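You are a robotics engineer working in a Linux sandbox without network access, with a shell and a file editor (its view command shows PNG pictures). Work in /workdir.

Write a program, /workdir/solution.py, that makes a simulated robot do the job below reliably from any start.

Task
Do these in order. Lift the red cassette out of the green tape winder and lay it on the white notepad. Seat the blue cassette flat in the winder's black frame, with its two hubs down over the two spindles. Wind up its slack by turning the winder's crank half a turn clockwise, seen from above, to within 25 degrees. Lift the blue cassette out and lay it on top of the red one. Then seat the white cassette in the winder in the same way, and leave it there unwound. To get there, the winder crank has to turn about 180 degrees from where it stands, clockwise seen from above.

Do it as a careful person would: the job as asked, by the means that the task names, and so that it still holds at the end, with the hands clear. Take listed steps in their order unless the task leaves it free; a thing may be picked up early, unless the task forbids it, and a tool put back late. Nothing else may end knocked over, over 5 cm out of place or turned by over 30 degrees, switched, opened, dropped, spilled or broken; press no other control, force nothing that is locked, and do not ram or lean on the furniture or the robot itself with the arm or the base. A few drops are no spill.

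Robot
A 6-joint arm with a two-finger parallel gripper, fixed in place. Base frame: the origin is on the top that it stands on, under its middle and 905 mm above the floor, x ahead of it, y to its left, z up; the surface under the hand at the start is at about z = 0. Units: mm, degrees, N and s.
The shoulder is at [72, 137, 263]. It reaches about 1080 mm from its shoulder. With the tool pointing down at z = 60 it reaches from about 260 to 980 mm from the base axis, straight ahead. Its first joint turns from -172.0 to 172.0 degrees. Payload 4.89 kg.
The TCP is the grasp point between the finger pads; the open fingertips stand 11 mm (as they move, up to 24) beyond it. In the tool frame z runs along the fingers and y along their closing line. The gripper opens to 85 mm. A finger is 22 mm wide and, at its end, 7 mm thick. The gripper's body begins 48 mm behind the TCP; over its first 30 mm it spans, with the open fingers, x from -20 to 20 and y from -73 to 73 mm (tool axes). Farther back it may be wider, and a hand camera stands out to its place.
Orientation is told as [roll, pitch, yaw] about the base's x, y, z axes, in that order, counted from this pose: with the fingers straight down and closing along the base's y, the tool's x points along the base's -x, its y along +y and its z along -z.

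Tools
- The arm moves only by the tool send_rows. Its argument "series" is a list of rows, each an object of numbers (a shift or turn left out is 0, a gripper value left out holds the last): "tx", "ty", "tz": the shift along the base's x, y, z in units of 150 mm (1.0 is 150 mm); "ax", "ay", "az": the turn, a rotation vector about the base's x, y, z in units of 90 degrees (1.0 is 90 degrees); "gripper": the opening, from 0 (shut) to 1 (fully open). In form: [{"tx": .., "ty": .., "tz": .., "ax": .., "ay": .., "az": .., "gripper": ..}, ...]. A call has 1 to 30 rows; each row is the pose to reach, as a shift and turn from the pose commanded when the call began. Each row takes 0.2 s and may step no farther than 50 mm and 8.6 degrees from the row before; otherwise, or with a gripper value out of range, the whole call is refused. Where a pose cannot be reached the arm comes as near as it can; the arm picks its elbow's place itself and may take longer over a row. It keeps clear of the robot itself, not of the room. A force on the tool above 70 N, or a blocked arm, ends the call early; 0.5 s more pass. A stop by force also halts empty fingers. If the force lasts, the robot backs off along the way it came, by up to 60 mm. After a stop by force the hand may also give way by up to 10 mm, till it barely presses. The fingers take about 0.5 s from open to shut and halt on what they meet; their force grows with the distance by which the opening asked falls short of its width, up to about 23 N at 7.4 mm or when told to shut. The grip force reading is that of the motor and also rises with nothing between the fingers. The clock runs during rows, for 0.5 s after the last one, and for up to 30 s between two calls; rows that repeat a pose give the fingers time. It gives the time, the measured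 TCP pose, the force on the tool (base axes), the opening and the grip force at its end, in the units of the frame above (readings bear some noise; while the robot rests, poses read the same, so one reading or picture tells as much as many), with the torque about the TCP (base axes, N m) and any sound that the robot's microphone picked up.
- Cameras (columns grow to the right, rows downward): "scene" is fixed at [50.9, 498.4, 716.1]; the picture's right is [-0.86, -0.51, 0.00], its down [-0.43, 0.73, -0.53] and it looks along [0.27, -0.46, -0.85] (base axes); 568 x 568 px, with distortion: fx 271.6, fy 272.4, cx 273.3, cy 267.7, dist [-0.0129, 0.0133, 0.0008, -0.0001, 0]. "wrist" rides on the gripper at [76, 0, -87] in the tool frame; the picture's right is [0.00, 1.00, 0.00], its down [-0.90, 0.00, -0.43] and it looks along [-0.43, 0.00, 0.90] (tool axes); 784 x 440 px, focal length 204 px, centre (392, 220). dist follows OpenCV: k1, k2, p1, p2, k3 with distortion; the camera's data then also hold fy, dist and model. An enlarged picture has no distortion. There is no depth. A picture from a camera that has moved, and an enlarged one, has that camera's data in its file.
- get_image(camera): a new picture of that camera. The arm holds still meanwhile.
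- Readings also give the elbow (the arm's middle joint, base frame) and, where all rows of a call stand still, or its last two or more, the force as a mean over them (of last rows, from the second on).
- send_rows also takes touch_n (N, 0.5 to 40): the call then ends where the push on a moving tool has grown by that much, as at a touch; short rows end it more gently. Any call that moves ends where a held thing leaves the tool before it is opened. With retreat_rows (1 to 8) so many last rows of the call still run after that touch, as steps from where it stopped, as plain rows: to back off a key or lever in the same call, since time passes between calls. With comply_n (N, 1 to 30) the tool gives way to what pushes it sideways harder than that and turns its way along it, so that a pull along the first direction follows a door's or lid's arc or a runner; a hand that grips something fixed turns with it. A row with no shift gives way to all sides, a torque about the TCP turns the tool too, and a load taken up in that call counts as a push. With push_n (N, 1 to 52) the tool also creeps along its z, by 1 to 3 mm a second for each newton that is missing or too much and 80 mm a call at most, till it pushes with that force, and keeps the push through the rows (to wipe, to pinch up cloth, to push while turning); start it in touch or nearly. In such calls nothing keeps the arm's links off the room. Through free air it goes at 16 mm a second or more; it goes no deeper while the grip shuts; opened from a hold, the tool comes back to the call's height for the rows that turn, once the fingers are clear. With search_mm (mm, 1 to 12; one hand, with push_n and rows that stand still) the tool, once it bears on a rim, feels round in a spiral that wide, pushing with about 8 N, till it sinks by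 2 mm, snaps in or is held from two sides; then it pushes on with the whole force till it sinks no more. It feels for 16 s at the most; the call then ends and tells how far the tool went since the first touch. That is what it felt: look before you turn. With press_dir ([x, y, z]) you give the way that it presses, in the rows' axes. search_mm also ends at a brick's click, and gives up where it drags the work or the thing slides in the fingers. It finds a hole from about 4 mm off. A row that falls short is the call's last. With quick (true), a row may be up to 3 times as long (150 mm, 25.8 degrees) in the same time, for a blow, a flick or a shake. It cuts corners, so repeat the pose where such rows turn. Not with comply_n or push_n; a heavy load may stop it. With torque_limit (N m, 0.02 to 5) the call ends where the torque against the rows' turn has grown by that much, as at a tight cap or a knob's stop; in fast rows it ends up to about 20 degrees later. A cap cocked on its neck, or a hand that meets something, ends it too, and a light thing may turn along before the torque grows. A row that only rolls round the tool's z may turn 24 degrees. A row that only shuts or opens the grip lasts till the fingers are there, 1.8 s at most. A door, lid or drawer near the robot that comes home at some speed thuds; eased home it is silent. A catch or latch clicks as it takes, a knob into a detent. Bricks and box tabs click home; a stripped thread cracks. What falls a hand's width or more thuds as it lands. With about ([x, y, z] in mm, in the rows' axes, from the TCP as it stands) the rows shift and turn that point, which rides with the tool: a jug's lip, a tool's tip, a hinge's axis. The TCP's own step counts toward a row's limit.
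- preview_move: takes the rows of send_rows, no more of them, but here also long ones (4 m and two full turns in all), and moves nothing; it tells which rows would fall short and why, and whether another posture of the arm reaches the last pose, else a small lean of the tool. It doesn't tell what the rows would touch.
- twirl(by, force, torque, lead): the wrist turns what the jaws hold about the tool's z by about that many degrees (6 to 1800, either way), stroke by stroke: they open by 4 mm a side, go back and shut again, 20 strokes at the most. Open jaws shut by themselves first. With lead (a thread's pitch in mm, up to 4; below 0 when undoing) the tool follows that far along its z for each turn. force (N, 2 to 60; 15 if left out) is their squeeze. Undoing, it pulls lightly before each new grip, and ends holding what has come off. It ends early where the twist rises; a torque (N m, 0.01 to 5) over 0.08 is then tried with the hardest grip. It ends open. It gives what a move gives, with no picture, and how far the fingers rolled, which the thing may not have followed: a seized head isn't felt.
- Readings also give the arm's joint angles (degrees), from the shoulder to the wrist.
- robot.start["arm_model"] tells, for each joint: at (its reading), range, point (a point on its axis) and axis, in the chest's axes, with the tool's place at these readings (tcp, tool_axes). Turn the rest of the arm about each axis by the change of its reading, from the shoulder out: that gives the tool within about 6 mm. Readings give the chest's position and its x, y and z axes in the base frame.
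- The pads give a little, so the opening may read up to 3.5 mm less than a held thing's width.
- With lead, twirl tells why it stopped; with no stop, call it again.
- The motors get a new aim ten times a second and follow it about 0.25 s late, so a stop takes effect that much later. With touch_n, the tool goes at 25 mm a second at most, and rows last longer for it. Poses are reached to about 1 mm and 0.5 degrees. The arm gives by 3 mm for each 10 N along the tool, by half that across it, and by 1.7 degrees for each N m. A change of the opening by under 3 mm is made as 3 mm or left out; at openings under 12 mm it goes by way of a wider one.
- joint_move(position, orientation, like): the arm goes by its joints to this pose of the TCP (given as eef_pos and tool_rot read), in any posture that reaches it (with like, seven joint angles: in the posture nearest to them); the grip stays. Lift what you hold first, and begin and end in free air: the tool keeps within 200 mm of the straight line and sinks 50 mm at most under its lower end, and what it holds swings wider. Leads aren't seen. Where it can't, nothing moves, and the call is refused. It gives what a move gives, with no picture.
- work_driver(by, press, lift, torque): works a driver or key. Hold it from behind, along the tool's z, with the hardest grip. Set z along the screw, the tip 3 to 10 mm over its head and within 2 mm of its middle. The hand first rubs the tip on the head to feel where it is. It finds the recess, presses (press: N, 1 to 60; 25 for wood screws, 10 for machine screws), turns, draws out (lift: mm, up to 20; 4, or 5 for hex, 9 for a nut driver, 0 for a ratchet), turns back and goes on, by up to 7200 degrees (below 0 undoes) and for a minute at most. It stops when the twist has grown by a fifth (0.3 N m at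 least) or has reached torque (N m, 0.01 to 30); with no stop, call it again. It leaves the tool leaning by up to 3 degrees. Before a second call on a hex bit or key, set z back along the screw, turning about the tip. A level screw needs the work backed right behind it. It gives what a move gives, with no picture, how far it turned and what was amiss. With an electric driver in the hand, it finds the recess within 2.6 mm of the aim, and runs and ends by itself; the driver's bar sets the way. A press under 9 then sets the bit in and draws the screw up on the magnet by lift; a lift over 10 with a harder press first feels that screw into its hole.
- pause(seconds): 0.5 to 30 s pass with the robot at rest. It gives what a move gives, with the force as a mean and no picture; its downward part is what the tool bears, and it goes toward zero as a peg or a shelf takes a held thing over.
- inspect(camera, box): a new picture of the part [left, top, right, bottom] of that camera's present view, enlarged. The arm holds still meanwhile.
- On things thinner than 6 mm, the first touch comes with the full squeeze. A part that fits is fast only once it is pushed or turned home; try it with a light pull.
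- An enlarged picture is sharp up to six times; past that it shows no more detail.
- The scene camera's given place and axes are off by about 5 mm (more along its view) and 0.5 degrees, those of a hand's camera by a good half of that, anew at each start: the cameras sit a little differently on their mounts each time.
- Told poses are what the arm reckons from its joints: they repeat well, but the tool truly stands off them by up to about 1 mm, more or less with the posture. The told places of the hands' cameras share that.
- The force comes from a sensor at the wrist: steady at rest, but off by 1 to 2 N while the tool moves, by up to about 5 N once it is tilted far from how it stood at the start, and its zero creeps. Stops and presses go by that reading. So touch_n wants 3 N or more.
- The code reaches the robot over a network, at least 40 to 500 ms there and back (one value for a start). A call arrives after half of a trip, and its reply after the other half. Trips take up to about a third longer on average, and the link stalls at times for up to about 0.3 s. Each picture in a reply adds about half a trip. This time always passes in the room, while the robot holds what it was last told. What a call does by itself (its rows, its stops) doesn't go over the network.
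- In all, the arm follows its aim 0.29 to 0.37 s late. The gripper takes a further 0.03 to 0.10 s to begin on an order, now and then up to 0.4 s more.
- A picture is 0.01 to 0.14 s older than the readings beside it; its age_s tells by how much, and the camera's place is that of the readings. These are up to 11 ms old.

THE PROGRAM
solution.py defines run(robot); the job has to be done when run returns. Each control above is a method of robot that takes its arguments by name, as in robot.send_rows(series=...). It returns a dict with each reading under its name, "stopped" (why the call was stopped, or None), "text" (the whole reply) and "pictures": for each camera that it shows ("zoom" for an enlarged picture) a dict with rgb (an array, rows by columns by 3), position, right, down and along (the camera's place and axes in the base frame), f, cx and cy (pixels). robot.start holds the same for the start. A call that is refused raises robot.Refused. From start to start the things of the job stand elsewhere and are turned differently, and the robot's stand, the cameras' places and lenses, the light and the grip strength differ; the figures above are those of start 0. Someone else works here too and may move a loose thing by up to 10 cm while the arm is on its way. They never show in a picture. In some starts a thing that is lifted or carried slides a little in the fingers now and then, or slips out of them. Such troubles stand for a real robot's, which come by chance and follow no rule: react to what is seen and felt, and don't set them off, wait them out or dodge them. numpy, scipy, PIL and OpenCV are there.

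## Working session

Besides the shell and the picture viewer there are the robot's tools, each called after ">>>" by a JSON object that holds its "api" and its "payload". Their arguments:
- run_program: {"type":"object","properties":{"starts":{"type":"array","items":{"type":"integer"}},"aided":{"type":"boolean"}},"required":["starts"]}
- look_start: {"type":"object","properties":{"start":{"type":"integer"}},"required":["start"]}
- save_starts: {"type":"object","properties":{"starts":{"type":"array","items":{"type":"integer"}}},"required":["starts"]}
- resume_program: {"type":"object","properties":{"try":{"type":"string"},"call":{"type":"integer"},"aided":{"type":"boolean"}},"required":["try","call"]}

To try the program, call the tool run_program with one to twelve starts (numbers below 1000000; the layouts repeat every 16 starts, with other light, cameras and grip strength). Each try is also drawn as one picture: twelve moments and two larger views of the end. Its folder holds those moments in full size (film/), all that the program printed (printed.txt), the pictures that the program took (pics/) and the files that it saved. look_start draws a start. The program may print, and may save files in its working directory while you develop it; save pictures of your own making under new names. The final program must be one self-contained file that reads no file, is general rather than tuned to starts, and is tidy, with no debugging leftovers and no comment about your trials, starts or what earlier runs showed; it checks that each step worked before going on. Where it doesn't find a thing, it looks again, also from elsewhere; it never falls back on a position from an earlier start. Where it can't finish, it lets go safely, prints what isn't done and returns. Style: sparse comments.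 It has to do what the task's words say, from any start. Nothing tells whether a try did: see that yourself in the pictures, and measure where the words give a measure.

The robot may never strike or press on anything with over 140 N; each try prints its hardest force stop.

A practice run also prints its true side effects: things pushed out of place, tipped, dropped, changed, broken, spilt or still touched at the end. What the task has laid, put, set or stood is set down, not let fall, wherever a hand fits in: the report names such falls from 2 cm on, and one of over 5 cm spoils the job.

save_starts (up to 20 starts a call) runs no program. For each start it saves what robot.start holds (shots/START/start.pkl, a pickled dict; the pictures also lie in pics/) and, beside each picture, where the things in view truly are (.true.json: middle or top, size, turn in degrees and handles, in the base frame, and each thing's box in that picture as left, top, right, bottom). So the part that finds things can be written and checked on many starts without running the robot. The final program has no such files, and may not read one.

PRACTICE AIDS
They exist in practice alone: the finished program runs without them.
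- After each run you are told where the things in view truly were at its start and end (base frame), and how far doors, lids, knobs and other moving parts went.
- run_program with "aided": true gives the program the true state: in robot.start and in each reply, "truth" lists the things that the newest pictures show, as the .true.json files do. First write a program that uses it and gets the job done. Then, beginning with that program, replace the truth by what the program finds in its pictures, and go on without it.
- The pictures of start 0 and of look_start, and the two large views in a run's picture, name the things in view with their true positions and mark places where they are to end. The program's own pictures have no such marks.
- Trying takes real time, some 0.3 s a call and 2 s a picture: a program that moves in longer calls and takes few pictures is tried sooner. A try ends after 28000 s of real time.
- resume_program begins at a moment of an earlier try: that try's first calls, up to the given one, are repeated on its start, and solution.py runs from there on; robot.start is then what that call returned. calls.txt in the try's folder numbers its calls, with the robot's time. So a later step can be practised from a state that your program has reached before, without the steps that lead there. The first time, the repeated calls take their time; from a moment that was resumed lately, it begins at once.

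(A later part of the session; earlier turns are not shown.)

```bash
cd /workdir; ls; cat build.sh exp.sh; wc -l src/*; cat src/a_see.py
```

```text
__pycache__
build.sh
bundle.pkl
bundle.py
dev.py
e1.py
e2.py
e3.py
e4.py
e5.py
ed.py
ev.py
ev2.py
exp.sh
harness.py
lay.py
lib.py
mont.py
pics
runs
short.py
shots
show.py
solution.py
src
src_v1
start0
t1.py
t10.py
t11.py
t2.py
t3.py
t4.py
t5.py
t6.py
t7.py
t8.py
t9.py
tmp
tri.py
vis.py
cd /workdir && cat src/*.py > solution.py && python3 -m py_compile solution.py
cd /workdir; cat src/*.py | sed 's/^def run(robot)/def run_all(robot)/' > solution.py; cat harness.py $1 >> solution.py; python3 -m py_compile solution.py
  244 src/a_see.py
  134 src/b_things.py
  115 src/c_arm.py
  543 src/d_job.py
   13 src/z_log.py
 1049 total
"""Swap cassettes in a tape winder and wind one of them, guided by the wrist camera."""
from collections import namedtuple
from contextlib import suppress
from itertools import product, takewhile

import cv2
import numpy as np
from scipy.ndimage import gaussian_filter1d, maximum_filter1d
from scipy.spatial.transform import Rotation

# Lengths are in mm, angles in degrees. A thing's frame lies in the middle of its top face, with x
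# along its length. The winder's lies on the floor of its well, with -y towards the crank.
LENGTH, WIDTH, THICK, HUB = 100.0, 63.0, 10.0, 21.0
PAD_LENGTH, PAD_WIDTH, PAD_THICK = 130.0, 105.0, 16.0
BODY, DECK, FRAME = (147.0, 187.0), 40.0, 6.0
PIVOT, DISC, CRANK_ARM = (0.0, -90.0), 35.2, 28.0
KNOB_RADIUS, KNOB_FOOT, KNOB_TOP = 6.5, 7.0, 39.0
MAX_OPENING, OPEN, SQUEEZE, FINGER = 85.0, 72.0, 55.0, 11.0
WRIST, CRUISE = 242.0, 118.0
HINT, ENOUGH, SURE = 1.05, 1.32, 1.48

LABEL, WINDOW, HOLE, RING = (210, 195, 150), (75, 50, 35), (30, 28, 25), (225, 220, 210)
SHELL = {'red': (160, 40, 35), 'blue': (50, 80, 150), 'white': (205, 198, 185)}
BAND = {'red': (55, 105, 50), 'blue': (205, 115, 125), 'white': (45, 75, 140)}
GREEN, BLACK, DESK, PAPER = (60, 100, 60), (40, 37, 32), (150, 142, 125), (190, 178, 180)
NAMES = {'winder': 'winder', 'notepad': 'notepad', **{colour: f'{colour} cassette' for colour in SHELL}}

UP = np.array([0.0, 0.0, 1.0])


# ---------------------------------------------------------------- geometry

def wrap(angle, period=360.0):
    return (angle + period / 2) % period - period / 2


def nearest_turn(yaw, other):
    """yaw or its opposite, whichever is nearer to other."""
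    return other + wrap(yaw - other, 180)


def unit(v):
    return v / np.maximum(np.linalg.norm(v, axis=-1, keepdims=True), 1e-9)


def heading(angle):
    return np.array([np.cos(np.radians(angle)), np.sin(np.radians(angle)), 0.0])


def bearing(v):
    return np.degrees(np.arctan2(v[1], v[0]))


def gap(a, b):
    return np.hypot(a[0] - b[0], a[1] - b[1])


class Pose:
    def __init__(self, p, R=np.eye(3)):
        self.p, self.R = np.array(p, float), R

    @staticmethod
    def at(p, yaw=0.0, lean=0.0, roll=0.0):
        return Pose(p, Rotation.from_euler('ZYX', [yaw, lean, roll], degrees=True).as_matrix())

    def __call__(self, points):
        return np.asarray(points, float) @ self.R.T + self.p

    def __mul__(self, other):
        return Pose(self(other.p), self.R @ other.R)

    def inv(self):
        return Pose(-self.R.T @ self.p, self.R.T)

    def shifted(self, d):
        return Pose(self.p + d, self.R)

    def raised(self, dz):
        return self.shifted(dz * UP)

    def nudged(self, d):
        return Pose(self.p + d[:3], Rotation.from_rotvec(d[3:], degrees=True).as_matrix() @ self.R)

    def turn_from(self, other):
        return Rotation.from_matrix(self.R @ other.R.T).as_rotvec(degrees=True)

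    @property
    def angles(self):
        return Rotation.from_matrix(self.R).as_euler('ZYX', degrees=True)

    @property
    def yaw(self):
        return bearing(self.R[:, 0])

    @property
    def tilt(self):
        return np.degrees(np.arccos(np.clip(self.R[2, 2], -1, 1)))


def corners(length, width, z=0.0):
    return np.array([[sx * length / 2, sy * width / 2, z] for sx, sy in ((1, 1), (-1, 1), (-1, -1), (1, -1))])


# ---------------------------------------------------------------- pictures

class View:
    """A picture with its camera, and a mask of the parts that the hand does not cover."""

    def __init__(self, picture, mount=np.zeros(3)):
        self.rgb = np.asarray(picture['rgb'], np.float32)
        self.axes = np.array([picture['right'], picture['down'], picture['along']], float)
        self.eye = np.asarray(picture['position'], float) + mount @ self.axes
        self.f = np.array([picture['f'], picture.get('fy', picture['f'])], float)
        self.centre = np.array([picture['cx'], picture['cy']], float) - 0.5
        self.dist = picture.get('dist')
        self.free = np.ones(self.rgb.shape[:2], np.uint8)

    def project(self, points):
        q = (points - self.eye) @ self.axes.T
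        n = np.clip(q[..., :2] / np.maximum(q[..., 2:], 1e-3), -20, 20)
        if self.dist is not None:
            k1, k2, p1, p2, k3 = self.dist[:5]
            x, y = n[..., 0], n[..., 1]
            r = np.minimum(x * x + y * y, 4.0)
            n = np.stack([x * k + 2 * p1 * x * y + p2 * (r + 2 * x * x),
                          y * k + 2 * p2 * x * y + p1 * (r + 2 * y * y)], -1)
        return n * self.f + self.centre

    def scale(self, points):
        return self.f[0] / np.maximum((points - self.eye) @ self.axes[2], 1.0)

    def sample(self, uv):
        uv = np.asarray(uv, np.float32)
        return cv2.remap(self.rgb, uv, None, cv2.INTER_LINEAR, borderMode=cv2.BORDER_REPLICATE)

    def shows(self, uv):
        i = np.rint(uv).astype(int)
        h, w = self.free.shape
        inside = (i[..., 0] >= 0) & (i[..., 0] < w) & (i[..., 1] >= 0) & (i[..., 1] < h)
        return inside & (self.free[i[..., 1].clip(0, h - 1), i[..., 0].clip(0, w - 1)] > 0)

    def cover(self, uv):
        cv2.fillPoly(self.free, [np.rint(uv).astype(np.int32)], 0)

    def cover_fingers(self, width):
        s = (85.0 - width) / 113.0
        half = np.array([[0, 0.63], [0.28, 0.63], [0.36, 0.68], [0.43 - 0.9 * s, 0.56],
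                         [0.33 - 0.62 * s, 0.27 - 0.1 * s], [0.335 - 0.62 * s, 0.13 - 0.13 * s],
                         [0.45 - 0.65 * s, 0.13 - 0.13 * s], [0.72 - s, 0.38 - 0.25 * s],
                         [1.08 - 0.9 * s, 0.43 - 0.3 * s], [1.75, 1.1], [0, 1.1]])
        for side in (1, -1):
            self.cover(half * [side, 1] * self.f + self.centre)

    def cover_cassette(self, pose):
        box = np.vstack([corners(LENGTH + 3, WIDTH + 3, z) for z in (0, -THICK)])
        self.cover(cv2.convexHull(self.project(pose(box)).astype(np.float32))[:, 0])


# ---------------------------------------------------------------- fitting models to edges

Fit = namedtuple('Fit', 'pose score seen')


class Edges:
    """Points on a model's edges, each with its direction, its normal and the colour step across it."""

    def __init__(self):
        self.rows = []

    def line(self, a, b, normal, inner, outer, drop=0.0, spacing=3.0):
        a, b = np.array(a, float), np.array(b, float)
        n = max(2, round(np.linalg.norm(b - a) / spacing))
        step = np.subtract(outer, inner)
        self.rows += [np.r_[a + (b - a) * t, unit(b - a), normal, step, drop] for t in (np.arange(n) + 0.5) / n]

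    def box(self, centre, length, width, inner, outer, drop=0.0, trim=1.0, spacing=3.0):
        """drop is the height of a wall, whose foot makes the outline wherever it faces the camera."""
        for normal, out, half in (((0, 1, 0), width, length), ((1, 0, 0), length, width)):
            for n in (np.array(normal), -np.array(normal)):
                middle, along = centre + n * out / 2, np.cross(UP, n) * (half / 2 - trim)
                self.line(middle - along, middle + along, n, inner, outer, drop, spacing)

    def circle(self, centre, radius, inner, outer, count=36):
        for angle in np.arange(count) * 360 / count:
            n = heading(angle)
            self.rows.append(np.r_[centre + radius * n, np.cross(UP, n), n, np.subtract(outer, inner), 0])

    def placed(self, pose, eye):
        a = np.array(self.rows)
        points, tangents, normals = pose(a[:, :3]), a[:, 3:6] @ pose.R.T, a[:, 6:9] @ pose.R.T
        facing = np.sum((eye - points) * normals, 1) > 0
        return points - np.outer(a[:, 12] * facing, pose.R[:, 2]), tangents, normals, a[:, 9:12]


def trace(view, points, tangents, normals, steps, reach):
    """Searches across each edge point for its colour step. Gives the places found in the picture, the
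    search directions, and which points are in view and which were found."""
    uv = view.project(points)
    along = unit(view.project(points + tangents) - uv)
    across = along[:, ::-1] * [1, -1]
    across *= np.sign(np.sum((view.project(points + normals) - uv) * across, 1))[:, None]
    scale = np.median(view.scale(points))
    half = int(np.ceil(max(reach * scale, 2)))
    s = np.arange(-half - 4, half + 5.0)
    grid = uv[:, None] + s[:, None] * across[:, None]
    side = max(1.0, 0.7 * scale)
    colours = sum(view.sample(grid + k * side * along[:, None]) for k in (-1, 0, 1)) / 3
    blur = max(0.8, half / 8)
    slope = gaussian_filter1d(np.einsum('nsc,nc->ns', colours, unit(steps)), blur, axis=1, order=1)
    shown = view.shows(grid)
    crest = shown & (slope >= maximum_filter1d(slope, 3, axis=1))
    i = np.argmax((slope * crest * np.exp(-0.5 * (s / half) ** 2))[:, 4:-4], 1) + 4
    n = np.arange(len(uv))
    before, peak, after = slope[n, i - 1], slope[n, i], slope[n, i + 1]
    offset = s[i] + np.clip(0.5 * (after - before) / np.maximum(2 * peak - before - after, 1e-6), -1, 1)
    light = np.percentile(colours.mean(2), 90) / 180
    strong = peak * np.hypot(blur, 1.2) * 2.5 > 0.2 * light * np.linalg.norm(steps, axis=1)
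    visible = shown[:, half + 2:half + 7].all(1)
    return uv + offset[:, None] * across, across, visible, visible & strong & crest[n, i]


def fit(view, edges, start, slack, reaches=(6, 4, 2.5, 1.5, 1)):
    """Moves a model from start onto its edges. slack tells how far each of x, y, z and the turns about
    them may plausibly be off. The score is the share of visible edge points that agree."""
    pose, weight = start, 1 / np.array(slack, float) ** 2
    for reach in reaches:
        points, tangents, normals, steps = edges.placed(pose, view.eye)
        target, across, visible, found = trace(view, points, tangents, normals, steps, reach)
        if found.sum() < 8:
            return Fit(pose, 0.0, visible.mean())
        local, scale = pose.inv()(points), view.scale(points)

        def miss(candidate):
            return np.sum((view.project(candidate(local)) - target) * across, 1) / scale

        for _ in range(4):
            error = miss(pose)
            J = np.stack([(miss(pose.nudged(0.05 * d)) - error) / 0.05 for d in np.eye(6)], 1)
            w = found / (1 + (error / np.maximum(reach / 4, 0.4 / scale)) ** 2) / max(reach / 2, 0.5) ** 2
            drift = np.r_[pose.p - start.p, pose.turn_from(start)]
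            pose = pose.nudged(-np.linalg.solve((J.T * w) @ J + np.diag(weight), (J.T * w) @ error + weight * drift))
    agree = found & (np.abs(miss(pose)) < np.maximum(0.7, 0.7 / scale))
    return Fit(pose, agree.sum() / visible.sum(), visible.mean())
```

```bash
cd /workdir; cat src/b_things.py; cat src/c_arm.py
```

```text
# ---------------------------------------------------------------- the things

class Model:
    """A thing as it looks from above: a small picture to search for, and its edges."""

    def __init__(self, size, cell, gains, blur, centre=(0.0, 0.0), period=360):
        self.cell, self.gains, self.blur, self.centre, self.period = cell, gains, blur, centre, period
        self.size = np.rint(np.array(size) / cell).astype(int)
        x, y = ((np.arange(4 * n) + 0.5) * cell / 4 - n * cell / 2 for n in self.size)
        self.x, self.y = np.meshgrid(x + centre[0], y + centre[1])
        self.canvas = np.full(self.x.shape + (3,), DESK, np.float32)
        self.edges = Edges()

    def paint_box(self, x, y, length, width, colour):
        self.canvas[(abs(self.x - x) < length / 2) & (abs(self.y - y) < width / 2)] = colour

    def paint_disc(self, x, y, radius, colour):
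        self.canvas[np.hypot(self.x - x, self.y - y) < radius] = colour

    def paint_cassette(self, colour):
        self.paint_box(0, 0, LENGTH, WIDTH, SHELL[colour])
        self.paint_box(0, 18, 88, 17, LABEL)
        self.paint_box(0, 18, 70, 5, np.multiply(LABEL, 0.75))
        self.paint_box(0, -12, 88, 7, LABEL)
        self.paint_box(0, -12, 88, 5, BAND[colour])
        self.paint_box(0, 0, 22, 9, WINDOW)
        for x in (-HUB, HUB):
            self.paint_disc(x, 0, 6.4, RING)
            self.paint_disc(x, 0, 4.6, HOLE)

    def relief(self, rgb, shown):
        """Brightness and two hues against their surroundings, so that the light matters little."""
        r, g, b = np.log(rgb + 20).transpose(2, 0, 1)
        tones = np.dstack([(r + g + b) / 3, r - g, b - g]) * self.gains * shown[..., None]
        mean, share = (cv2.GaussianBlur(x, (0, 0), self.blur / self.cell) for x in (tones, shown * 1.0))
        return (np.tanh(tones - mean / (share[..., None] + 1e-6)) * shown[..., None]).astype(np.float32)

    def template(self):
        rgb = cv2.GaussianBlur(cv2.resize(self.canvas, tuple(self.size), interpolation=cv2.INTER_AREA), (0, 0), 0.6)
        return self.relief(rgb, np.ones(rgb.shape[:2], bool))


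def cassette_model(colour):
    m, shell, band = Model((LENGTH + 8, WIDTH + 8), 2.0, (2, 2, 2), 25), SHELL[colour], BAND[colour]
    m.paint_cassette(colour)
    m.edges.box(np.zeros(3), 22, 9, WINDOW, shell, spacing=2)
    for sign in (1, -1):
        y = -12 + 2.5 * sign
        m.edges.line((-43, y, 0), (43, y, 0), (0, sign, 0), band, LABEL)
        m.edges.line((44 * sign, -14, 0), (44 * sign, -10, 0), (sign, 0, 0), band, shell, spacing=1)
    m.edges.box(np.array([0, 18, 0]), 88, 17, LABEL, np.subtract(shell, 11 if colour == 'white' else 0))
    return m


def winder_model(colour):
    m = Model((174, 214), 4.0, (1, 2, 2), 100, centre=(0.0, -50.0))
    m.paint_box(0, -50, *BODY, GREEN)
    m.paint_box(0, 0, 111, 74, BLACK)
    m.paint_disc(*PIVOT, DISC, DESK)
    m.edges.box(FRAME * UP, 111, 74, BLACK, GREEN, drop=FRAME, trim=3)
    m.edges.box(np.array([0, -50, -1]), *BODY, (0, 60, 0), (60, 30, 40), drop=35, trim=8, spacing=10)
    m.edges.circle(np.r_[PIVOT, KNOB_FOOT], DISC, DESK, GREEN)
    if colour:
        m.paint_cassette(colour)
    else:
        m.paint_box(0, 0, 103, 66, GREEN)
    return m


def pad_model():
    m = Model((PAD_LENGTH + 14, PAD_WIDTH + 14), 2.5, (10, 5, 15), 8, period=180)
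    m.paint_box(0, 0, 2 * PAD_LENGTH, 2 * PAD_WIDTH, np.multiply(DESK, 0.72))
    m.paint_box(0, 0, PAD_LENGTH, PAD_WIDTH, PAPER)
    for y in (np.arange(8) - 3.5) * 10.7:
        m.paint_box(0, y, 92, 4, np.multiply(PAPER, 0.75))
    m.edges.box(np.zeros(3), PAD_LENGTH, PAD_WIDTH, PAPER, DESK, trim=3)
    return m


def fit_level(view, model, start):
    return fit(view, model.edges, start, (10, 10, 0.7, 0.3, 0.3, 10), (6, 4, 2.5, 1.5, 1))


def fit_free(view, model, start):
    """Fits a thing that may lie higher or lower than expected, or tilted."""
    level = fit(view, model.edges, start, (10, 10, 1, 0.5, 0.5, 10), (5, 3, 2)).pose
    result = fit(view, model.edges, level, (10, 10, 8, 5, 5, 5), (3, 2, 1.5, 1))
    if result.score < 0.92:
        result = max(result, fit(view, model.edges, start, (15, 15, 15, 10, 10, 10), (8, 6, 4, 2.5, 1.5, 1)),
                     key=lambda option: option.score)
    return result


def rectified(view, model, plane, size):
    """The picture's relief as seen square on to a plane, in the model's cells."""
    x, y = np.meshgrid(*((np.arange(2 * n) - n + 0.5) * model.cell / 2 for n in size))
    uv = view.project(plane(np.dstack([x, y, 0 * x])))
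    rgb, shown = (cv2.resize(np.float32(layer), tuple(size), interpolation=cv2.INTER_AREA)
                  for layer in (view.sample(uv), view.shows(uv)))
    plan = model.relief(rgb, shown > 0.99)
    return plan + np.random.default_rng(0).normal(0, 0.05, plan.shape).astype(np.float32)


def merit_of(view, model, result):
    """How well a fit explains the picture: up to 1 for its likeness and up to 1 for its edges."""
    plan = rectified(view, model, result.pose, model.size)
    likeness = cv2.matchTemplate(plan, model.template(), cv2.TM_CCOEFF_NORMED)[0, 0]
    return float(likeness + result.score) if result.seen > 0.55 else 0.0


def search(view, model, plane, radius, count=4):
    """The poses in a plane, near its origin, at which the picture is most like the model."""
    n = int((radius + np.hypot(*model.size) * model.cell / 2) / model.cell)
    size = (2 * n + 1,) * 2
    plan, template, peaks = rectified(view, model, plane, size), model.template(), []
    for yaw in np.arange(36) * model.period / 36:
        turned = cv2.warpAffine(plan, cv2.getRotationMatrix2D((n, n), yaw, 1), size, borderMode=cv2.BORDER_REPLICATE)
        likeness = cv2.matchTemplate(turned, template, cv2.TM_CCOEFF_NORMED)
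        rows, columns = np.nonzero((likeness == cv2.dilate(likeness, np.ones((9, 9)))) & (likeness > 0.25))
        for row, column in zip(rows, columns):
            spot = (np.array([column, row]) + (model.size - 1) / 2 - n) * model.cell - model.centre
            peaks.append((likeness[row, column], plane * Pose.at(np.zeros(3), yaw) * Pose([*spot, 0])))
    best = []
    for likeness, pose in sorted(peaks, key=lambda peak: -peak[0]):
        if len(best) < count and all(gap(pose.p, other.p) > 15 or abs(wrap(pose.yaw - other.yaw, model.period)) > 25
                                     for _, other in best):
            best.append((likeness, pose))
    return best


WINDERS = {colour: winder_model(colour) for colour in (None, *SHELL)}
MODELS = {'notepad': pad_model(), **{colour: cassette_model(colour) for colour in SHELL}}


# ---------------------------------------------------------------- the arm
# The hand's frame has z up along the fingers and y along their closing line. The camera is on its -x side.

class Setback(Exception):
    """A step went wrong in a way that allows another attempt."""


class Stuck(Exception):
    """The job cannot go on."""


def tip_reach(width):
    return np.interp(width, [0, 17, 34, 63, 73, 85], [23.8, 23.9, 22.8, 18.2, 15.2, 11.0])


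def wrist_of(hand):
    """The wrist's distance from the first joint's axis, and the hand's yaw with the last joint centred."""
    wrist = hand([0, 0, WRIST]) - [60, 0, 0]
    radius = np.hypot(wrist[0], wrist[1])
    return radius, bearing(wrist) - np.degrees(np.arcsin(min(134 / radius, 1)))


def leeway(hand):
    """How far a pose lies inside the arm's reach and the last joint's range; negative outside."""
    radius, middle = wrist_of(hand)
    return min(radius - 288, 900 - radius, 160 - abs(wrap(hand.yaw - middle)))


def path_between(start, end, step):
    """Poses along a straight line that start and stop softly, and keep the last joint within its range."""
    a, b = start.angles, end.angles
    for angles, pose in ((a, start), (b, end)):
        middle = wrist_of(pose)[1]
        angles[0] = middle + wrap(angles[0] - middle)
    count = int(np.ceil(1.5 * max(np.linalg.norm(end.p - start.p) / step, np.linalg.norm(b - a) / 7.5, 0.5)))
    t = np.arange(1, count + 1) / count
    return [Pose.at(start.p + s * (end.p - start.p), *(a + s * (b - a))) for s in t * t * (3 - 2 * t)]


class Arm:
    def __init__(self, robot):
        self.robot, self.mount, self.held = robot, np.zeros(3), None
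        self.read(robot.start)
        self.first_view, self.first_pose = View(robot.start['pictures']['wrist']), self.pose

    def read(self, reply):
        self.pose = Pose.at(reply['eef_pos'], *reply['tool_rot'][::-1])
        self.width, self.force = reply['width'], np.array(reply['force'])

    def follow(self, poses, opening=None, **options):
        """Goes through the poses, and gives the reason if it was stopped on the way."""
        poses = list(poses) + [poses[-1]]
        while poses:
            if np.linalg.norm(poses[0].p - self.pose.p) > 48 or np.linalg.norm(poses[0].turn_from(self.pose)) > 8.3:
                poses[:1] = path_between(self.pose, poses[0], 30)
            rows = []
            while poses and len(rows) < 30 and np.linalg.norm(poses[0].turn_from(self.pose)) < 165:
                pose = poses.pop(0)
                values = np.r_[(pose.p - self.pose.p) / 150, pose.turn_from(self.pose) / 90]
                rows.append(dict(zip(('tx', 'ty', 'tz', 'ax', 'ay', 'az'), values.tolist())))
                if opening is not None:
                    rows[-1]['gripper'] = opening / MAX_OPENING
            reply = self.robot.send_rows(series=rows, **options)
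            self.read(reply)
            log('rows', len(rows), self.pose, reply['force'], reply['width'], (reply['stopped'] or '')[:75], reply['clock'])
            if self.held and self.width < SQUEEZE + 3:
                self.held = None
                raise Setback('it slipped out of the fingers')
            if reply['stopped']:
                return reply['stopped']
            if np.linalg.norm(pose.p - self.pose.p) > 25 or np.linalg.norm(pose.turn_from(self.pose)) > 6:
                return 'out of reach'

    def go(self, *stops, opening=None, step=40):
        poses = [self.pose]
        for stop in stops:
            poses += path_between(poses[-1], stop, step)
        stopped = self.follow(poses[1:], opening)
        if stopped:
            raise Setback(f'the arm was stopped ({stopped})')

    def feel(self, target, push=4.0, step=2.0):
        """Creeps towards a pose, and tells whether something was met."""
        count = max(1, int(np.ceil(np.linalg.norm(target.p - self.pose.p) / step)))
        poses = [target.shifted((self.pose.p - target.p) * k / count) for k in range(count - 1, -1, -1)]
        return self.follow(poses, touch_n=push) is not None

    def lower(self, target, step=40):
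        """Goes over a pose, then gently straight down to it."""
        self.go(target.raised(max(0, self.pose.p[2] - target.p[2])), step=step)
        if self.feel(target, push=6, step=5):
            raise Setback('something was in the way')

    def set_opening(self, opening):
        self.read(self.robot.send_rows(series=[{'gripper': opening / MAX_OPENING}] * 3))
        log('open', opening, self.width, self.force)

    def look(self, points=None):
        """A picture from the wrist camera, enlarged on the points if any are given."""
        if points is None:
            picture = self.robot.get_image(camera='wrist')['pictures']['wrist']
        else:
            uv = self.first_view.project((self.first_pose * self.pose.inv())(points))
            size = self.first_view.free.shape[::-1]
            low = np.clip(uv.min(0) - 12, 0, np.subtract(size, 100))
            high = np.clip(uv.max(0) + 12, low + 100, size)
            picture = self.robot.inspect(camera='wrist', box=np.r_[low, high].astype(int).tolist())['pictures']['zoom']
        view = View(picture, self.mount)
        view.cover_fingers(self.width)
        return view

    def overview(self):
        return View(self.robot.get_image(camera='scene')['pictures']['scene'])
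```

```bash
cd /workdir; cat src/d_job.py
```

```text
# ---------------------------------------------------------------- planning

def hand_underside():
    """Points on the fingers, open and closed on a cassette, on the gripper's body and on the camera."""
    outline = ((0, 0), (7, 0), (9, 20), (14, 35), (22, 45), (30, 55))
    fingers = [(x, side * (width / 2 + out), up - tip_reach(width)) for x, side, width, (out, up)
               in product(np.linspace(-FINGER, FINGER, 5), (1, -1), (OPEN, WIDTH), outline)]
    return np.array([*fingers, *product((-20, -7, 7, 20), range(-72, 73, 12), [48]),
                     *product((-95, -82, -69), range(-24, 25, 12), [70])])


def headroom(points, floor, solids):
    """The least height of the points over what stands under them. A solid is its top's pose, length and width."""
    room = points[:, 2].min() - floor
    for top, length, width in solids:
        x, y, z = top.inv()(points).T
        room = z[(abs(x) < length / 2 + 2.5) & (abs(y) < width / 2 + 2.5)].min(initial=room)
    return room


def grip_pose(side, lean, offset, depth):
    """The hand's pose in a cassette's frame, with the fingertips depth below its top."""
    height = tip_reach(WIDTH) * np.cos(np.radians(lean)) + FINGER * np.sin(np.radians(abs(lean))) - depth
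    return Pose.at(offset * heading(side) + height * UP, side, lean)


def awkwardness(hand):
    return 30 * max(0, -leeway(hand)) + 3 * max(0, hand.tilt - 35) + 0.03 * abs(wrap(hand.yaw - bearing(hand.p)))


def best_goal(goals, grip):
    return min(((cost + awkwardness(goal * grip), goal) for cost, goal in goals), key=lambda option: option[0])


def overhang(cassette, support, length, width):
    """How far a cassette's corners stand out over the edges of a support; negative if they lie inside."""
    return np.max(np.abs((support.inv() * cassette)(corners(LENGTH, WIDTH))[:, :2]) - [length / 2, width / 2])


def goals_on(name, support):
    """Poses for a cassette on or in the named thing, each with a cost."""
    top = support.raised(THICK)
    if name == 'winder':
        return [(0.0, top)]
    if name != 'notepad':
        return [(3 * abs(wrap(turn, 180)), top * Pose.at(np.zeros(3), turn)) for turn in range(0, 360, 15)]
    goals = []
    for turn, shift in product(range(0, 360, 10), (0, 10, 20)):
        goal = Pose.at(top.p + shift * heading(bearing(top.p)), top.yaw + turn)
        jut = max(0, overhang(goal, support, PAD_LENGTH, PAD_WIDTH) + 4)
        goals.append((0.3 * abs(wrap(turn, 180)) + shift + 6 * jut, goal))
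    return goals


def tops_of(name):
    """How high above the desk a thing's top can be if it lies flat."""
    return [PAD_THICK] if name == 'notepad' else [THICK, PAD_THICK + THICK, PAD_THICK + 2 * THICK, DECK + THICK]


def viewpoint(point, height):
    """A hand pose from which the camera has the point in front of the fingers."""
    yaw = bearing(point)
    options = [Pose.at(np.r_[point[:2], height] + height * ahead * heading(yaw), yaw, lean)
               for lean, ahead in ((0, 0.05), (15, 0.35), (30, 0.65))]
    return next((hand for hand in options if leeway(hand) > 0), max(options, key=leeway))


def knob_bearing(view, winder):
    """Where the crank's dark knob stands as seen from its pivot, in the winder's frame."""
    angles = np.arange(0.0, 360.0)
    ring = np.array([heading(angle) for angle in angles])
    body = np.vstack([0.85 * KNOB_RADIUS * ring[::30] + z * UP for z in (KNOB_TOP, KNOB_TOP - 10, KNOB_TOP - 20)])
    uv = view.project(winder(np.r_[PIVOT, 0] + CRANK_ARM * ring[:, None] + body))
    brightness = view.sample(uv).max(2)
    usual = np.median(brightness)
    brightness = gaussian_filter1d(np.where(view.shows(uv), brightness, usual).mean(1), 3, mode='wrap')
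    return angles[np.argmin(brightness)] if brightness.min() < 0.55 * usual else None


# ---------------------------------------------------------------- the job

class Job:
    def __init__(self, robot):
        self.arm, self.places, self.desk = Arm(robot), {}, 0.0
        self.crank = self.crank_goal = self.carried = self.origin = None
        self.blocked = []

    @property
    def winder(self):
        return self.places['winder']

    @property
    def clearing(self):
        return self.winder([0, -190, -DECK])

    @property
    def knob(self):
        return np.r_[PIVOT, KNOB_TOP] + CRANK_ARM * heading(self.crank)

    def solids(self, without):
        parts = [((0, -50, 0), 150, 190), ((0, 0, FRAME), 111, 74), ((*PIVOT, KNOB_FOOT), 64, 64), (self.knob, 16, 16)]
        sizes = {'notepad': (PAD_LENGTH, PAD_WIDTH), **dict.fromkeys(SHELL, (LENGTH, WIDTH))}
        return ([(self.winder * Pose(top), length, width) for top, length, width in parts] +
                [(pose, *sizes[name]) for name, pose in self.places.items() if name not in ('winder', without)])

    # Getting about

    def travel(self, target, opening=None):
        """Rises above the crank, and goes to a pose by a way that passes in front of the winder."""
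        arm, here = self.arm, self.arm.pose
        height = self.desk + CRUISE
        if arm.held:
            bottom = (here * arm.held)(corners(LENGTH, WIDTH, -THICK))[:, 2].min()
            height = self.winder.p[2] + KNOB_TOP + 10 + here.p[2] - bottom
        start, end = here.raised(max(0, height - here.p[2])), target.raised(max(0, height - target.p[2]))
        stops = [start, end] if here.p[2] < height - 3 else [end]
        a, b = self.winder.inv()([start.p, end.p])
        front = a if a[1] < b[1] else b
        if abs(front[0]) > 220 and abs(a[1] - b[1]) > 100 and abs(a[0] - b[0]) > 150:
            way = path_between(start, end, 10)
            via = self.winder([np.clip(front[0], -130, 130), front[1], (a[2] + b[2]) / 2])
            stops.insert(-1, Pose(via, way[len(way) // 2].R))
        arm.go(*stops, opening=opening, step=30 if arm.held else 40)

    def carry(self, target):
        """Takes the held cassette low and round the knob, so that it would not tumble if it slipped."""
        arm, knob = self.arm, self.knob
        lane = knob[0] - np.copysign(LENGTH / 2 + 19, knob[0] + 1)

        def low(hand):
            return hand.raised(self.winder.p[2] + 16 - (hand * arm.held)(corners(LENGTH, WIDTH, -THICK))[:, 2].min())

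        def way_out(hand):
            x, y, _ = self.winder.inv()((hand * arm.held).p)
            places = [(lane, -25), (lane, -200)] if abs(x) < 75 and y > -60 else [(x, -200)] if y > -165 else []
            return [hand.shifted(self.winder.R @ [a - x, b - y, 0]) for a, b in places]

        def clear(stops):
            way = [hand * arm.held for pair in zip(stops, stops[1:]) for hand in path_between(*pair, 10)]
            return all(np.max(np.abs(pose.inv()(self.winder(knob))[:2]) - [LENGTH / 2, WIDTH / 2]) > 15 for pose in way)

        start, end = low(arm.pose), low(target)
        roundabout = [start, *way_out(start), *way_out(end)[::-1], end]
        for stops in ([start, end], roundabout) if gap(start.p, end.p) < 140 else (roundabout,):
            if clear(stops):
                return arm.go(*stops, end.raised(max(0, target.p[2] - end.p[2])), step=30)
        self.travel(target)

    def back_off(self):
        arm = self.arm
        with suppress(Setback):
            if not arm.held and arm.width > 5:
                arm.set_opening(min(MAX_OPENING, arm.width + 9))
            arm.go(arm.pose.raised(max(10, self.desk + CRUISE - 20 - arm.pose.p[2])), step=15)

    def persist(self, what, step, tries):
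        for _ in range(tries):
            try:
                return step()
            except Setback as setback:
                print(f'{what}: {setback}')
                log('SETBACK', setback)
                self.back_off()
        raise Stuck(f'{what}: too many setbacks')

    # Finding things

    def look(self, points=None):
        view = self.arm.look(points)
        if self.arm.held:
            view.cover_cassette(self.arm.pose * self.arm.held)
        return view

    def sight(self, view, name, around, radius, wanted=SURE):
        """The merit and pose of a thing's best match in a picture. It is sought lying flat, then leaning."""
        if name == 'winder':
            return self.sight_winder(view, around, radius)
        model, merit, best = MODELS[name], 0.0, Pose(around)

        def planes():
            for top in sorted(tops_of(name), key=lambda top: abs(self.desk + top - around[2])):
                yield Pose([*around[:2], self.desk + top]), radius, 4
            for middle, angle in product((best.p, around), range(0, 360, 45)) if name in SHELL else ():
                yield Pose(middle).nudged(np.r_[0, 0, 0, 35 * heading(angle)]), 40, 2

        for plane in planes():
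            for _, pose in search(view, model, *plane):
                result = (fit_free if name in SHELL else fit_level)(view, model, pose)
                if (value := merit_of(view, model, result)) > merit:
                    merit, best = value, self.levelled(view, name, result.pose)
            if merit > wanted:
                break
        log('sight', name, float(merit), best)
        return merit, best

    def sight_winder(self, view, around, radius):
        content = next((colour for colour in SHELL if colour in self.places
                        and gap(self.places[colour].p, self.winder.p) < 15), None)
        model = WINDERS[content]
        result = fit_level(view, model, self.winder)
        if result.score < 0.6:
            for _, pose in search(view, model, Pose([*around[:2], self.winder.p[2] + 4]), radius + 100, count=1):
                result = fit_level(view, model, pose.raised(-4))
        log('winder', result, self.winder.inv() * result.pose)
        moved = gap(result.pose.p, self.winder.p) > 2.2 or abs(wrap(result.pose.yaw - self.winder.yaw)) > 1.5
        pose = Pose.at([*result.pose.p[:2], self.winder.p[2]], result.pose.yaw) if moved else self.winder
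        return 2.2 * result.score * (result.seen > 0.2), pose

    def levelled(self, view, name, pose):
        """Takes a thing as lying flat on a known surface if it does so as far as the picture can tell."""
        tops = self.desk + np.array(tops_of(name))
        top, pixel = tops[np.argmin(abs(tops - pose.p[2]))], 1 / view.scale(pose.p)
        if pose.tilt > 2 + 4 * pixel or abs(top - pose.p[2]) > 1.2 + 3 * pixel:
            return pose
        ray = pose.p - view.eye
        return Pose.at(view.eye + ray * (top - view.eye[2]) / ray[2], pose.yaw)

    def check(self, name, pose=None):
        """Looks closely at a place, or at where a thing was seen last, and remembers it if it is there."""
        pose = pose or self.places[name]
        outline = corners(160, 200) - [0, 50, 0] if name == 'winder' else corners(170, 150)
        self.view = self.look(pose(outline))
        merit, pose = self.sight(self.view, name, pose.p, 40)
        if merit > ENOUGH:
            self.places[name] = pose
        return merit > ENOUGH

    def find(self, *names):
        """Looks for things from one place after another, starting where they were seen last."""
        here = np.r_[self.arm.pose.p[:2], self.desk]
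        spots = [self.winder([x, y, -DECK]) for x, y in ((0, -230), (220, -230), (-180, -230), (0, -50), (230, -80))]
        spots = [self.places[name].p if name in self.places else here for name in names if len(names) == 1] + spots
        for height, spot in [(None, here), *product((230, 170), spots)]:
            if height:
                self.travel(viewpoint(spot, self.desk + height), None if self.arm.held else MAX_OPENING)
            view = self.look()
            sightings = {name: self.sight(view, name, spot, 340, ENOUGH) for name in names}
            names = [name for name, (merit, pose) in sightings.items() if merit < HINT or not self.check(name, pose)]
            if not names:
                return
        raise Stuck(f'the {NAMES[names[0]]} is nowhere to be seen')

    def find_winder(self):
        arm, start = self.arm, self.arm.pose
        for turn, lean, rise in ((0, 0, 0), (0, 20, 40), (-60, 0, 40), (60, 0, 40), (0, -15, 40), (-120, 0, 40)):
            if rise:
                arm.go(Pose.at(start.p + rise * UP, start.yaw + turn, lean))
            for look in (arm.look, arm.overview):
                for likeness, pose in search(look(), WINDERS['red'], Pose([*start.p[:2], DECK + 4]), 700, count=1):
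                    if likeness > 0.55:
                        self.places.update(winder=pose.raised(-4), red=pose.raised(THICK - 4))
                        return
        raise Stuck('the winder is nowhere to be seen')

    def calibrate(self):
        """Finds the camera's true place on the hand, and the winder's, from the red cassette: by looking
        at it from three sides and by feeling its top."""
        arm = self.arm
        yaw = nearest_turn(self.winder.yaw, bearing(self.winder.p))
        arm.go(Pose.at(self.winder([0, -20, 130]), yaw), opening=MAX_OPENING)
        if not self.check('red'):
            self.find('red')
        red = self.places['red']
        yaw = nearest_turn(red.yaw, yaw)

        def sighting(turn):
            arm.go(Pose.at(red.p + 58 * UP, yaw + turn), opening=MAX_OPENING)
            view = arm.look(red(corners(LENGTH + 20, WIDTH + 20)))
            result = fit(view, MODELS['red'].edges, red, (10, 10, 10, 1, 1, 5), (12, 8, 6, 4, 2.5, 1.5, 1))
            if result.score < 0.85:
                result = max(result, fit_free(view, MODELS['red'], self.sight(view, 'red', red.p, 40)[1]),
                             key=lambda option: option.score)
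            if result.score < 0.75:
                raise Setback('the red cassette could not be measured')
            return result.pose, view.axes

        back = max((180, -180), key=lambda turn: leeway(Pose.at(red.p, yaw + turn / 2)))
        sightings = [sighting(turn) for turn in (back, back / 2, 0)]
        above = Pose.at(red.p + (tip_reach(34) + 14) * UP, yaw)
        arm.go(above, opening=34, step=15)
        if not arm.feel(above.raised(-28)):
            raise Setback('the red cassette could not be felt')
        top = arm.pose.p[2] - tip_reach(arm.width)
        arm.go(above)
        sightings.append(sighting(0))
        A = np.vstack([np.c_[-axes.T, np.eye(3)[:, :2]] for _, axes in sightings])
        b = np.concatenate([pose.p - top * UP for pose, _ in sightings])
        solution = np.linalg.lstsq(A, b, rcond=None)[0]
        log('calibrated', solution, top, (A @ solution - b))
        if np.abs(A @ solution - b).max() > 1.5:
            raise Setback('the views of the red cassette disagree')
        arm.mount = arm.mount + solution[:3]
        red = Pose.at([*solution[3:], top], bearing(sum(heading(pose.yaw) for pose, _ in sightings)))
        self.places.update(red=red, winder=red.raised(-THICK))
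        self.desk = top - THICK - DECK

    def prepare(self):
        self.persist('finding the winder', self.find_winder, 2)
        self.persist('measuring the winder', self.calibrate, 4)
        self.crank_goal = self.persist('finding the crank', self.see_knob, 2) - 180
        self.persist('finding the things', lambda: self.find('notepad', 'blue', 'white'), 2)

    # Moving cassettes

    def plan_grip(self, colour, onto):
        """The plainest grip that has room and reaches both the cassette and its goal. The hand always leans,
        because the pads' corners hold a low edge better than their ends, and by preference towards the
        clearing. Near the robot's base it has to lean outwards and hold the cassette by its outer part."""
        pose, solids, options = self.places[colour], self.solids(colour), []
        for side, lean, offset, depth in product((0, 180), (-15, 15, 20, 25, 30), range(-30, 31, 10), (5.5, 4.5, 3)):
            grip = grip_pose(side, lean, offset, depth)
            hand = pose * grip
            if leeway(hand) > -5 and headroom(hand(UNDERSIDE), self.desk, solids) > -0.7:
                stray = max(0, gap(hand([0, 0, WRIST]), self.clearing) - 220)
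                tried = sum(gap(hand.p, point) < 15 for point in self.blocked)
                cost = 0.5 * abs(lean - 3) + abs(offset) - 10 * depth + 0.3 * stray + 50 * tried
                options.append((cost + 2 * awkwardness(hand), grip))
        best, least, goals = None, np.inf, goals_on(onto, self.places[onto])
        for cost, grip in sorted(options, key=lambda option: option[0]):
            if cost < least and (total := cost + best_goal(goals, grip)[0]) < least:
                best, least = grip, total
        log('grip', best, float(least))
        return best

    def pick(self, colour, onto):
        arm = self.arm
        if colour not in self.places:
            self.find(colour)
        for _ in range(4):
            pose = self.places[colour]
            grip = self.plan_grip(colour, onto)
            self.travel((pose * grip).raised(50) if grip else viewpoint(pose.p, self.desk + 130), OPEN)
            if not self.check(colour):
                self.find(colour)
            elif gap(pose.p, self.places[colour].p) < 12 and abs(wrap(pose.yaw - self.places[colour].yaw)) < 10:
                break
        else:
            raise Setback('it does not stay in one place')
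        grip = self.plan_grip(colour, onto)
        if not grip:
            self.pull_clear(colour)
            raise Setback('there was no room for the fingers')
        hand = self.places[colour] * grip
        self.blocked.append(hand.p)
        arm.lower(hand)
        arm.set_opening(SQUEEZE)
        if abs(arm.width - WIDTH) > 3.5:
            raise Setback('the fingers did not close on it')
        arm.held, self.carried, self.origin, self.blocked = grip.inv(), colour, self.places.pop(colour), []
        arm.go(hand.raised(15), step=6)
        self.see_held()

    def pull_clear(self, colour):
        """Draws a cassette away from the winder with the fingertips on its top."""
        arm, pose = self.arm, self.places[colour]
        x, y, _ = (self.winder.inv()(pose.p) + [0, 50, 0]) / [*BODY, 1]
        out = self.winder.R @ ([np.sign(x), 0, 0] if abs(x) > abs(y) else [0, np.sign(y), 0])
        inside = pose.inv().R @ out
        spot = pose(0.6 * inside * [LENGTH / 2, WIDTH / 2, 0])
        hand = Pose.at(spot + tip_reach(0) * UP, nearest_turn(bearing(out), bearing(spot)))
        self.travel(hand, 0)
        arm.lower(hand.raised(14))
        if arm.feel(hand.raised(-8)):
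            arm.follow([arm.pose.shifted(step * out) for step in range(3, 60, 3)], push_n=5)

    def see_held(self):
        """Measures how the cassette sits in the fingers."""
        arm, model = self.arm, MODELS[self.carried]
        expected = arm.pose * arm.held
        view = arm.look(expected(corners(LENGTH + 30, WIDTH + 10)))
        results = []
        for pitch, shift in product((0, -15, 15, -35, 35), (0, -14, 14)):
            results.append(fit_free(view, model, expected * Pose.at([shift, 0, 0], 0, pitch)))
            if results[-1].score > 0.92:
                break
        result = max(results, key=lambda option: option.score)
        log('held', len(results), result, arm.pose.inv() * result.pose)
        if result.score < 0.75:
            self.put_back()
            raise Setback('it could not be made out in the fingers')
        held = arm.pose.inv() * result.pose
        yaw, pitch, roll = held.angles
        arm.held = Pose.at(held.p, yaw, pitch, roll if abs(roll) > 3 else 0)

    def goal_on(self, onto):
        grip = self.arm.held.inv()
        goal = best_goal(goals_on(onto, self.places[onto]), grip)[1]
        if leeway(goal * grip) < -8 or (goal * grip).tilt > 45:
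            self.put_back()
            raise Setback('it needs another grip')
        return goal

    def aim_at(self, onto):
        """Brings the held cassette near its support, and looks at both."""
        arm = self.arm
        for _ in range(4):
            support = self.places[onto]
            hand = self.goal_on(onto) * arm.held.inv()
            yaw = bearing(self.clearing - support.p)
            beside = Pose.at(support.p + 125 * heading(yaw), yaw, hand.angles[1])
            self.carry(hand.raised(49) if onto == 'winder' else beside)
            self.see_held()
            if not self.check(onto):
                self.find(onto)
            if gap(support.p, self.places[onto].p) < 30:
                return
        raise Setback(f'the {NAMES[onto]} does not stay in one place')

    def lay(self, onto):
        arm = self.arm
        self.aim_at(onto)
        goal = self.goal_on(onto)
        self.carry(goal * arm.held.inv())
        arm.lower((goal * arm.held.inv()).raised(13), step=25)
        self.see_held()
        hand = goal * arm.held.inv()
        arm.go(hand.raised(11))
        if not arm.feel(hand.raised(-3.5)):
            raise Setback('nothing was felt under it')
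        self.see_held()
        log('resting', goal.inv() * arm.pose * arm.held)
        if (arm.pose * arm.held)(corners(LENGTH, WIDTH))[:, 2].max() > goal.p[2] + 4.8:
            raise Setback('it caught on something')
        self.let_go(goal)

    def put_back(self):
        arm = self.arm
        hand = self.origin * arm.held.inv()
        if gap(arm.pose.p, hand.p) > 10:
            self.travel(hand)
        arm.feel(hand.raised(-12), step=4)
        self.let_go(self.origin)

    def let_go(self, place):
        arm = self.arm
        arm.held, self.places[self.carried] = None, place
        arm.set_opening(OPEN)
        arm.go(arm.pose.raised(12), arm.pose.raised(58), step=12)

    def lies_on(self, colour, onto):
        """Looks whether a cassette lies flat where it belongs."""
        if not self.check(colour):
            return False
        pose = self.places[colour]
        if onto != 'winder':
            for z in (0, -THICK):
                self.view.cover_cassette(pose.raised(z))
            pad = fit_level(self.view, MODELS['notepad'], self.places['notepad'])
            log('pad', pad)
            if pad.seen > 0.15 and pad.score < 0.5:
                return False
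        offset = self.places[onto].raised(THICK).inv() * pose
        log('lies', colour, offset)
        play = {'winder': 4.5, 'red': 8, 'notepad': 28}[onto]
        return gap(offset.p, (0, 0)) < play and abs(offset.p[2]) < 2 and offset.tilt < 2.5

    def transfer(self, colour, onto):
        def attempt():
            if not self.arm.held:
                self.pick(colour, onto)
            self.lay(onto)
            if not self.lies_on(colour, onto):
                raise Setback('it does not lie as it should')

        self.persist(NAMES[colour], attempt, 10)

    # The crank

    def see_knob(self):
        for ahead, height in ((45, 100), (70, 130), (10, 130), (45, 100)):
            pivot, yaw = self.winder([*PIVOT, 0]), nearest_turn(self.winder.yaw, self.arm.pose.yaw)
            self.travel(Pose.at(pivot + ahead * heading(yaw) + height * UP, yaw), 40)
            if not self.check('winder'):
                self.find('winder')
            elif (angle := knob_bearing(self.view, self.winder)) is not None:
                log('knob', angle)
                self.crank = angle
                return angle
        raise Setback('its knob is nowhere to be seen')

    def turn_crank(self, turn):
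        """Takes the knob and leads it round, as far as the wrist allows."""
        arm = self.arm

        def hand_at(angle, side):
            place = np.r_[PIVOT, KNOB_FOOT + 11 + tip_reach(2 * KNOB_RADIUS)] + CRANK_ARM * heading(angle)
            return self.winder * Pose.at(place, angle + side)

        angles = self.crank + np.linspace(0, turn, int(abs(turn) / 5) + 2)
        sweep = max((list(takewhile(lambda hand: leeway(hand) > 0, (hand_at(angle, side) for angle in angles)))
                     for side in (0, 180)), key=len)
        self.travel(sweep[0], 40)
        arm.lower(sweep[0])
        arm.set_opening(0)
        if abs(arm.width - 2 * KNOB_RADIUS) > 4:
            raise Setback('the fingers did not close on the knob')
        arm.follow(sweep)
        arm.set_opening(40)
        arm.go(arm.pose.raised(35), step=15)

    def wind(self):
        def attempt():
            for _ in range(4):
                rest = wrap(self.crank_goal - self.see_knob() + 90) - 90
                if abs(rest) < 8:
                    return
                self.turn_crank(rest)
            raise Setback('it does not follow the hand')

        self.persist('crank', attempt, 3)

    def withdraw(self):
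        """Puts back what is still held, and takes the hand clear."""
        arm = self.arm
        with suppress(Setback):
            if arm.held:
                self.put_back()
        with suppress(Setback):
            arm.go(arm.pose.raised(max(0, self.desk + 200 - arm.pose.p[2])))


UNDERSIDE = hand_underside()


def run(robot):
    job = Job(robot)
    steps = [('find the things', job.prepare),
             ('lay the red cassette on the notepad', lambda: job.transfer('red', 'notepad')),
             ('seat the blue cassette', lambda: job.transfer('blue', 'winder')),
             ('wind the blue cassette', job.wind),
             ('lay the blue cassette on the red one', lambda: job.transfer('blue', 'red')),
             ('seat the white cassette', lambda: job.transfer('white', 'winder'))]
    for index, (_, step) in enumerate(steps):
        try:
            step()
        except (Stuck, Setback, robot.Refused) as trouble:
            print(f'Stopped, {trouble}. Not done: ' + '; '.join(words for words, _ in steps[index:]) + '.')
            break
    else:
        print('All steps are done.')
    job.withdraw()
```

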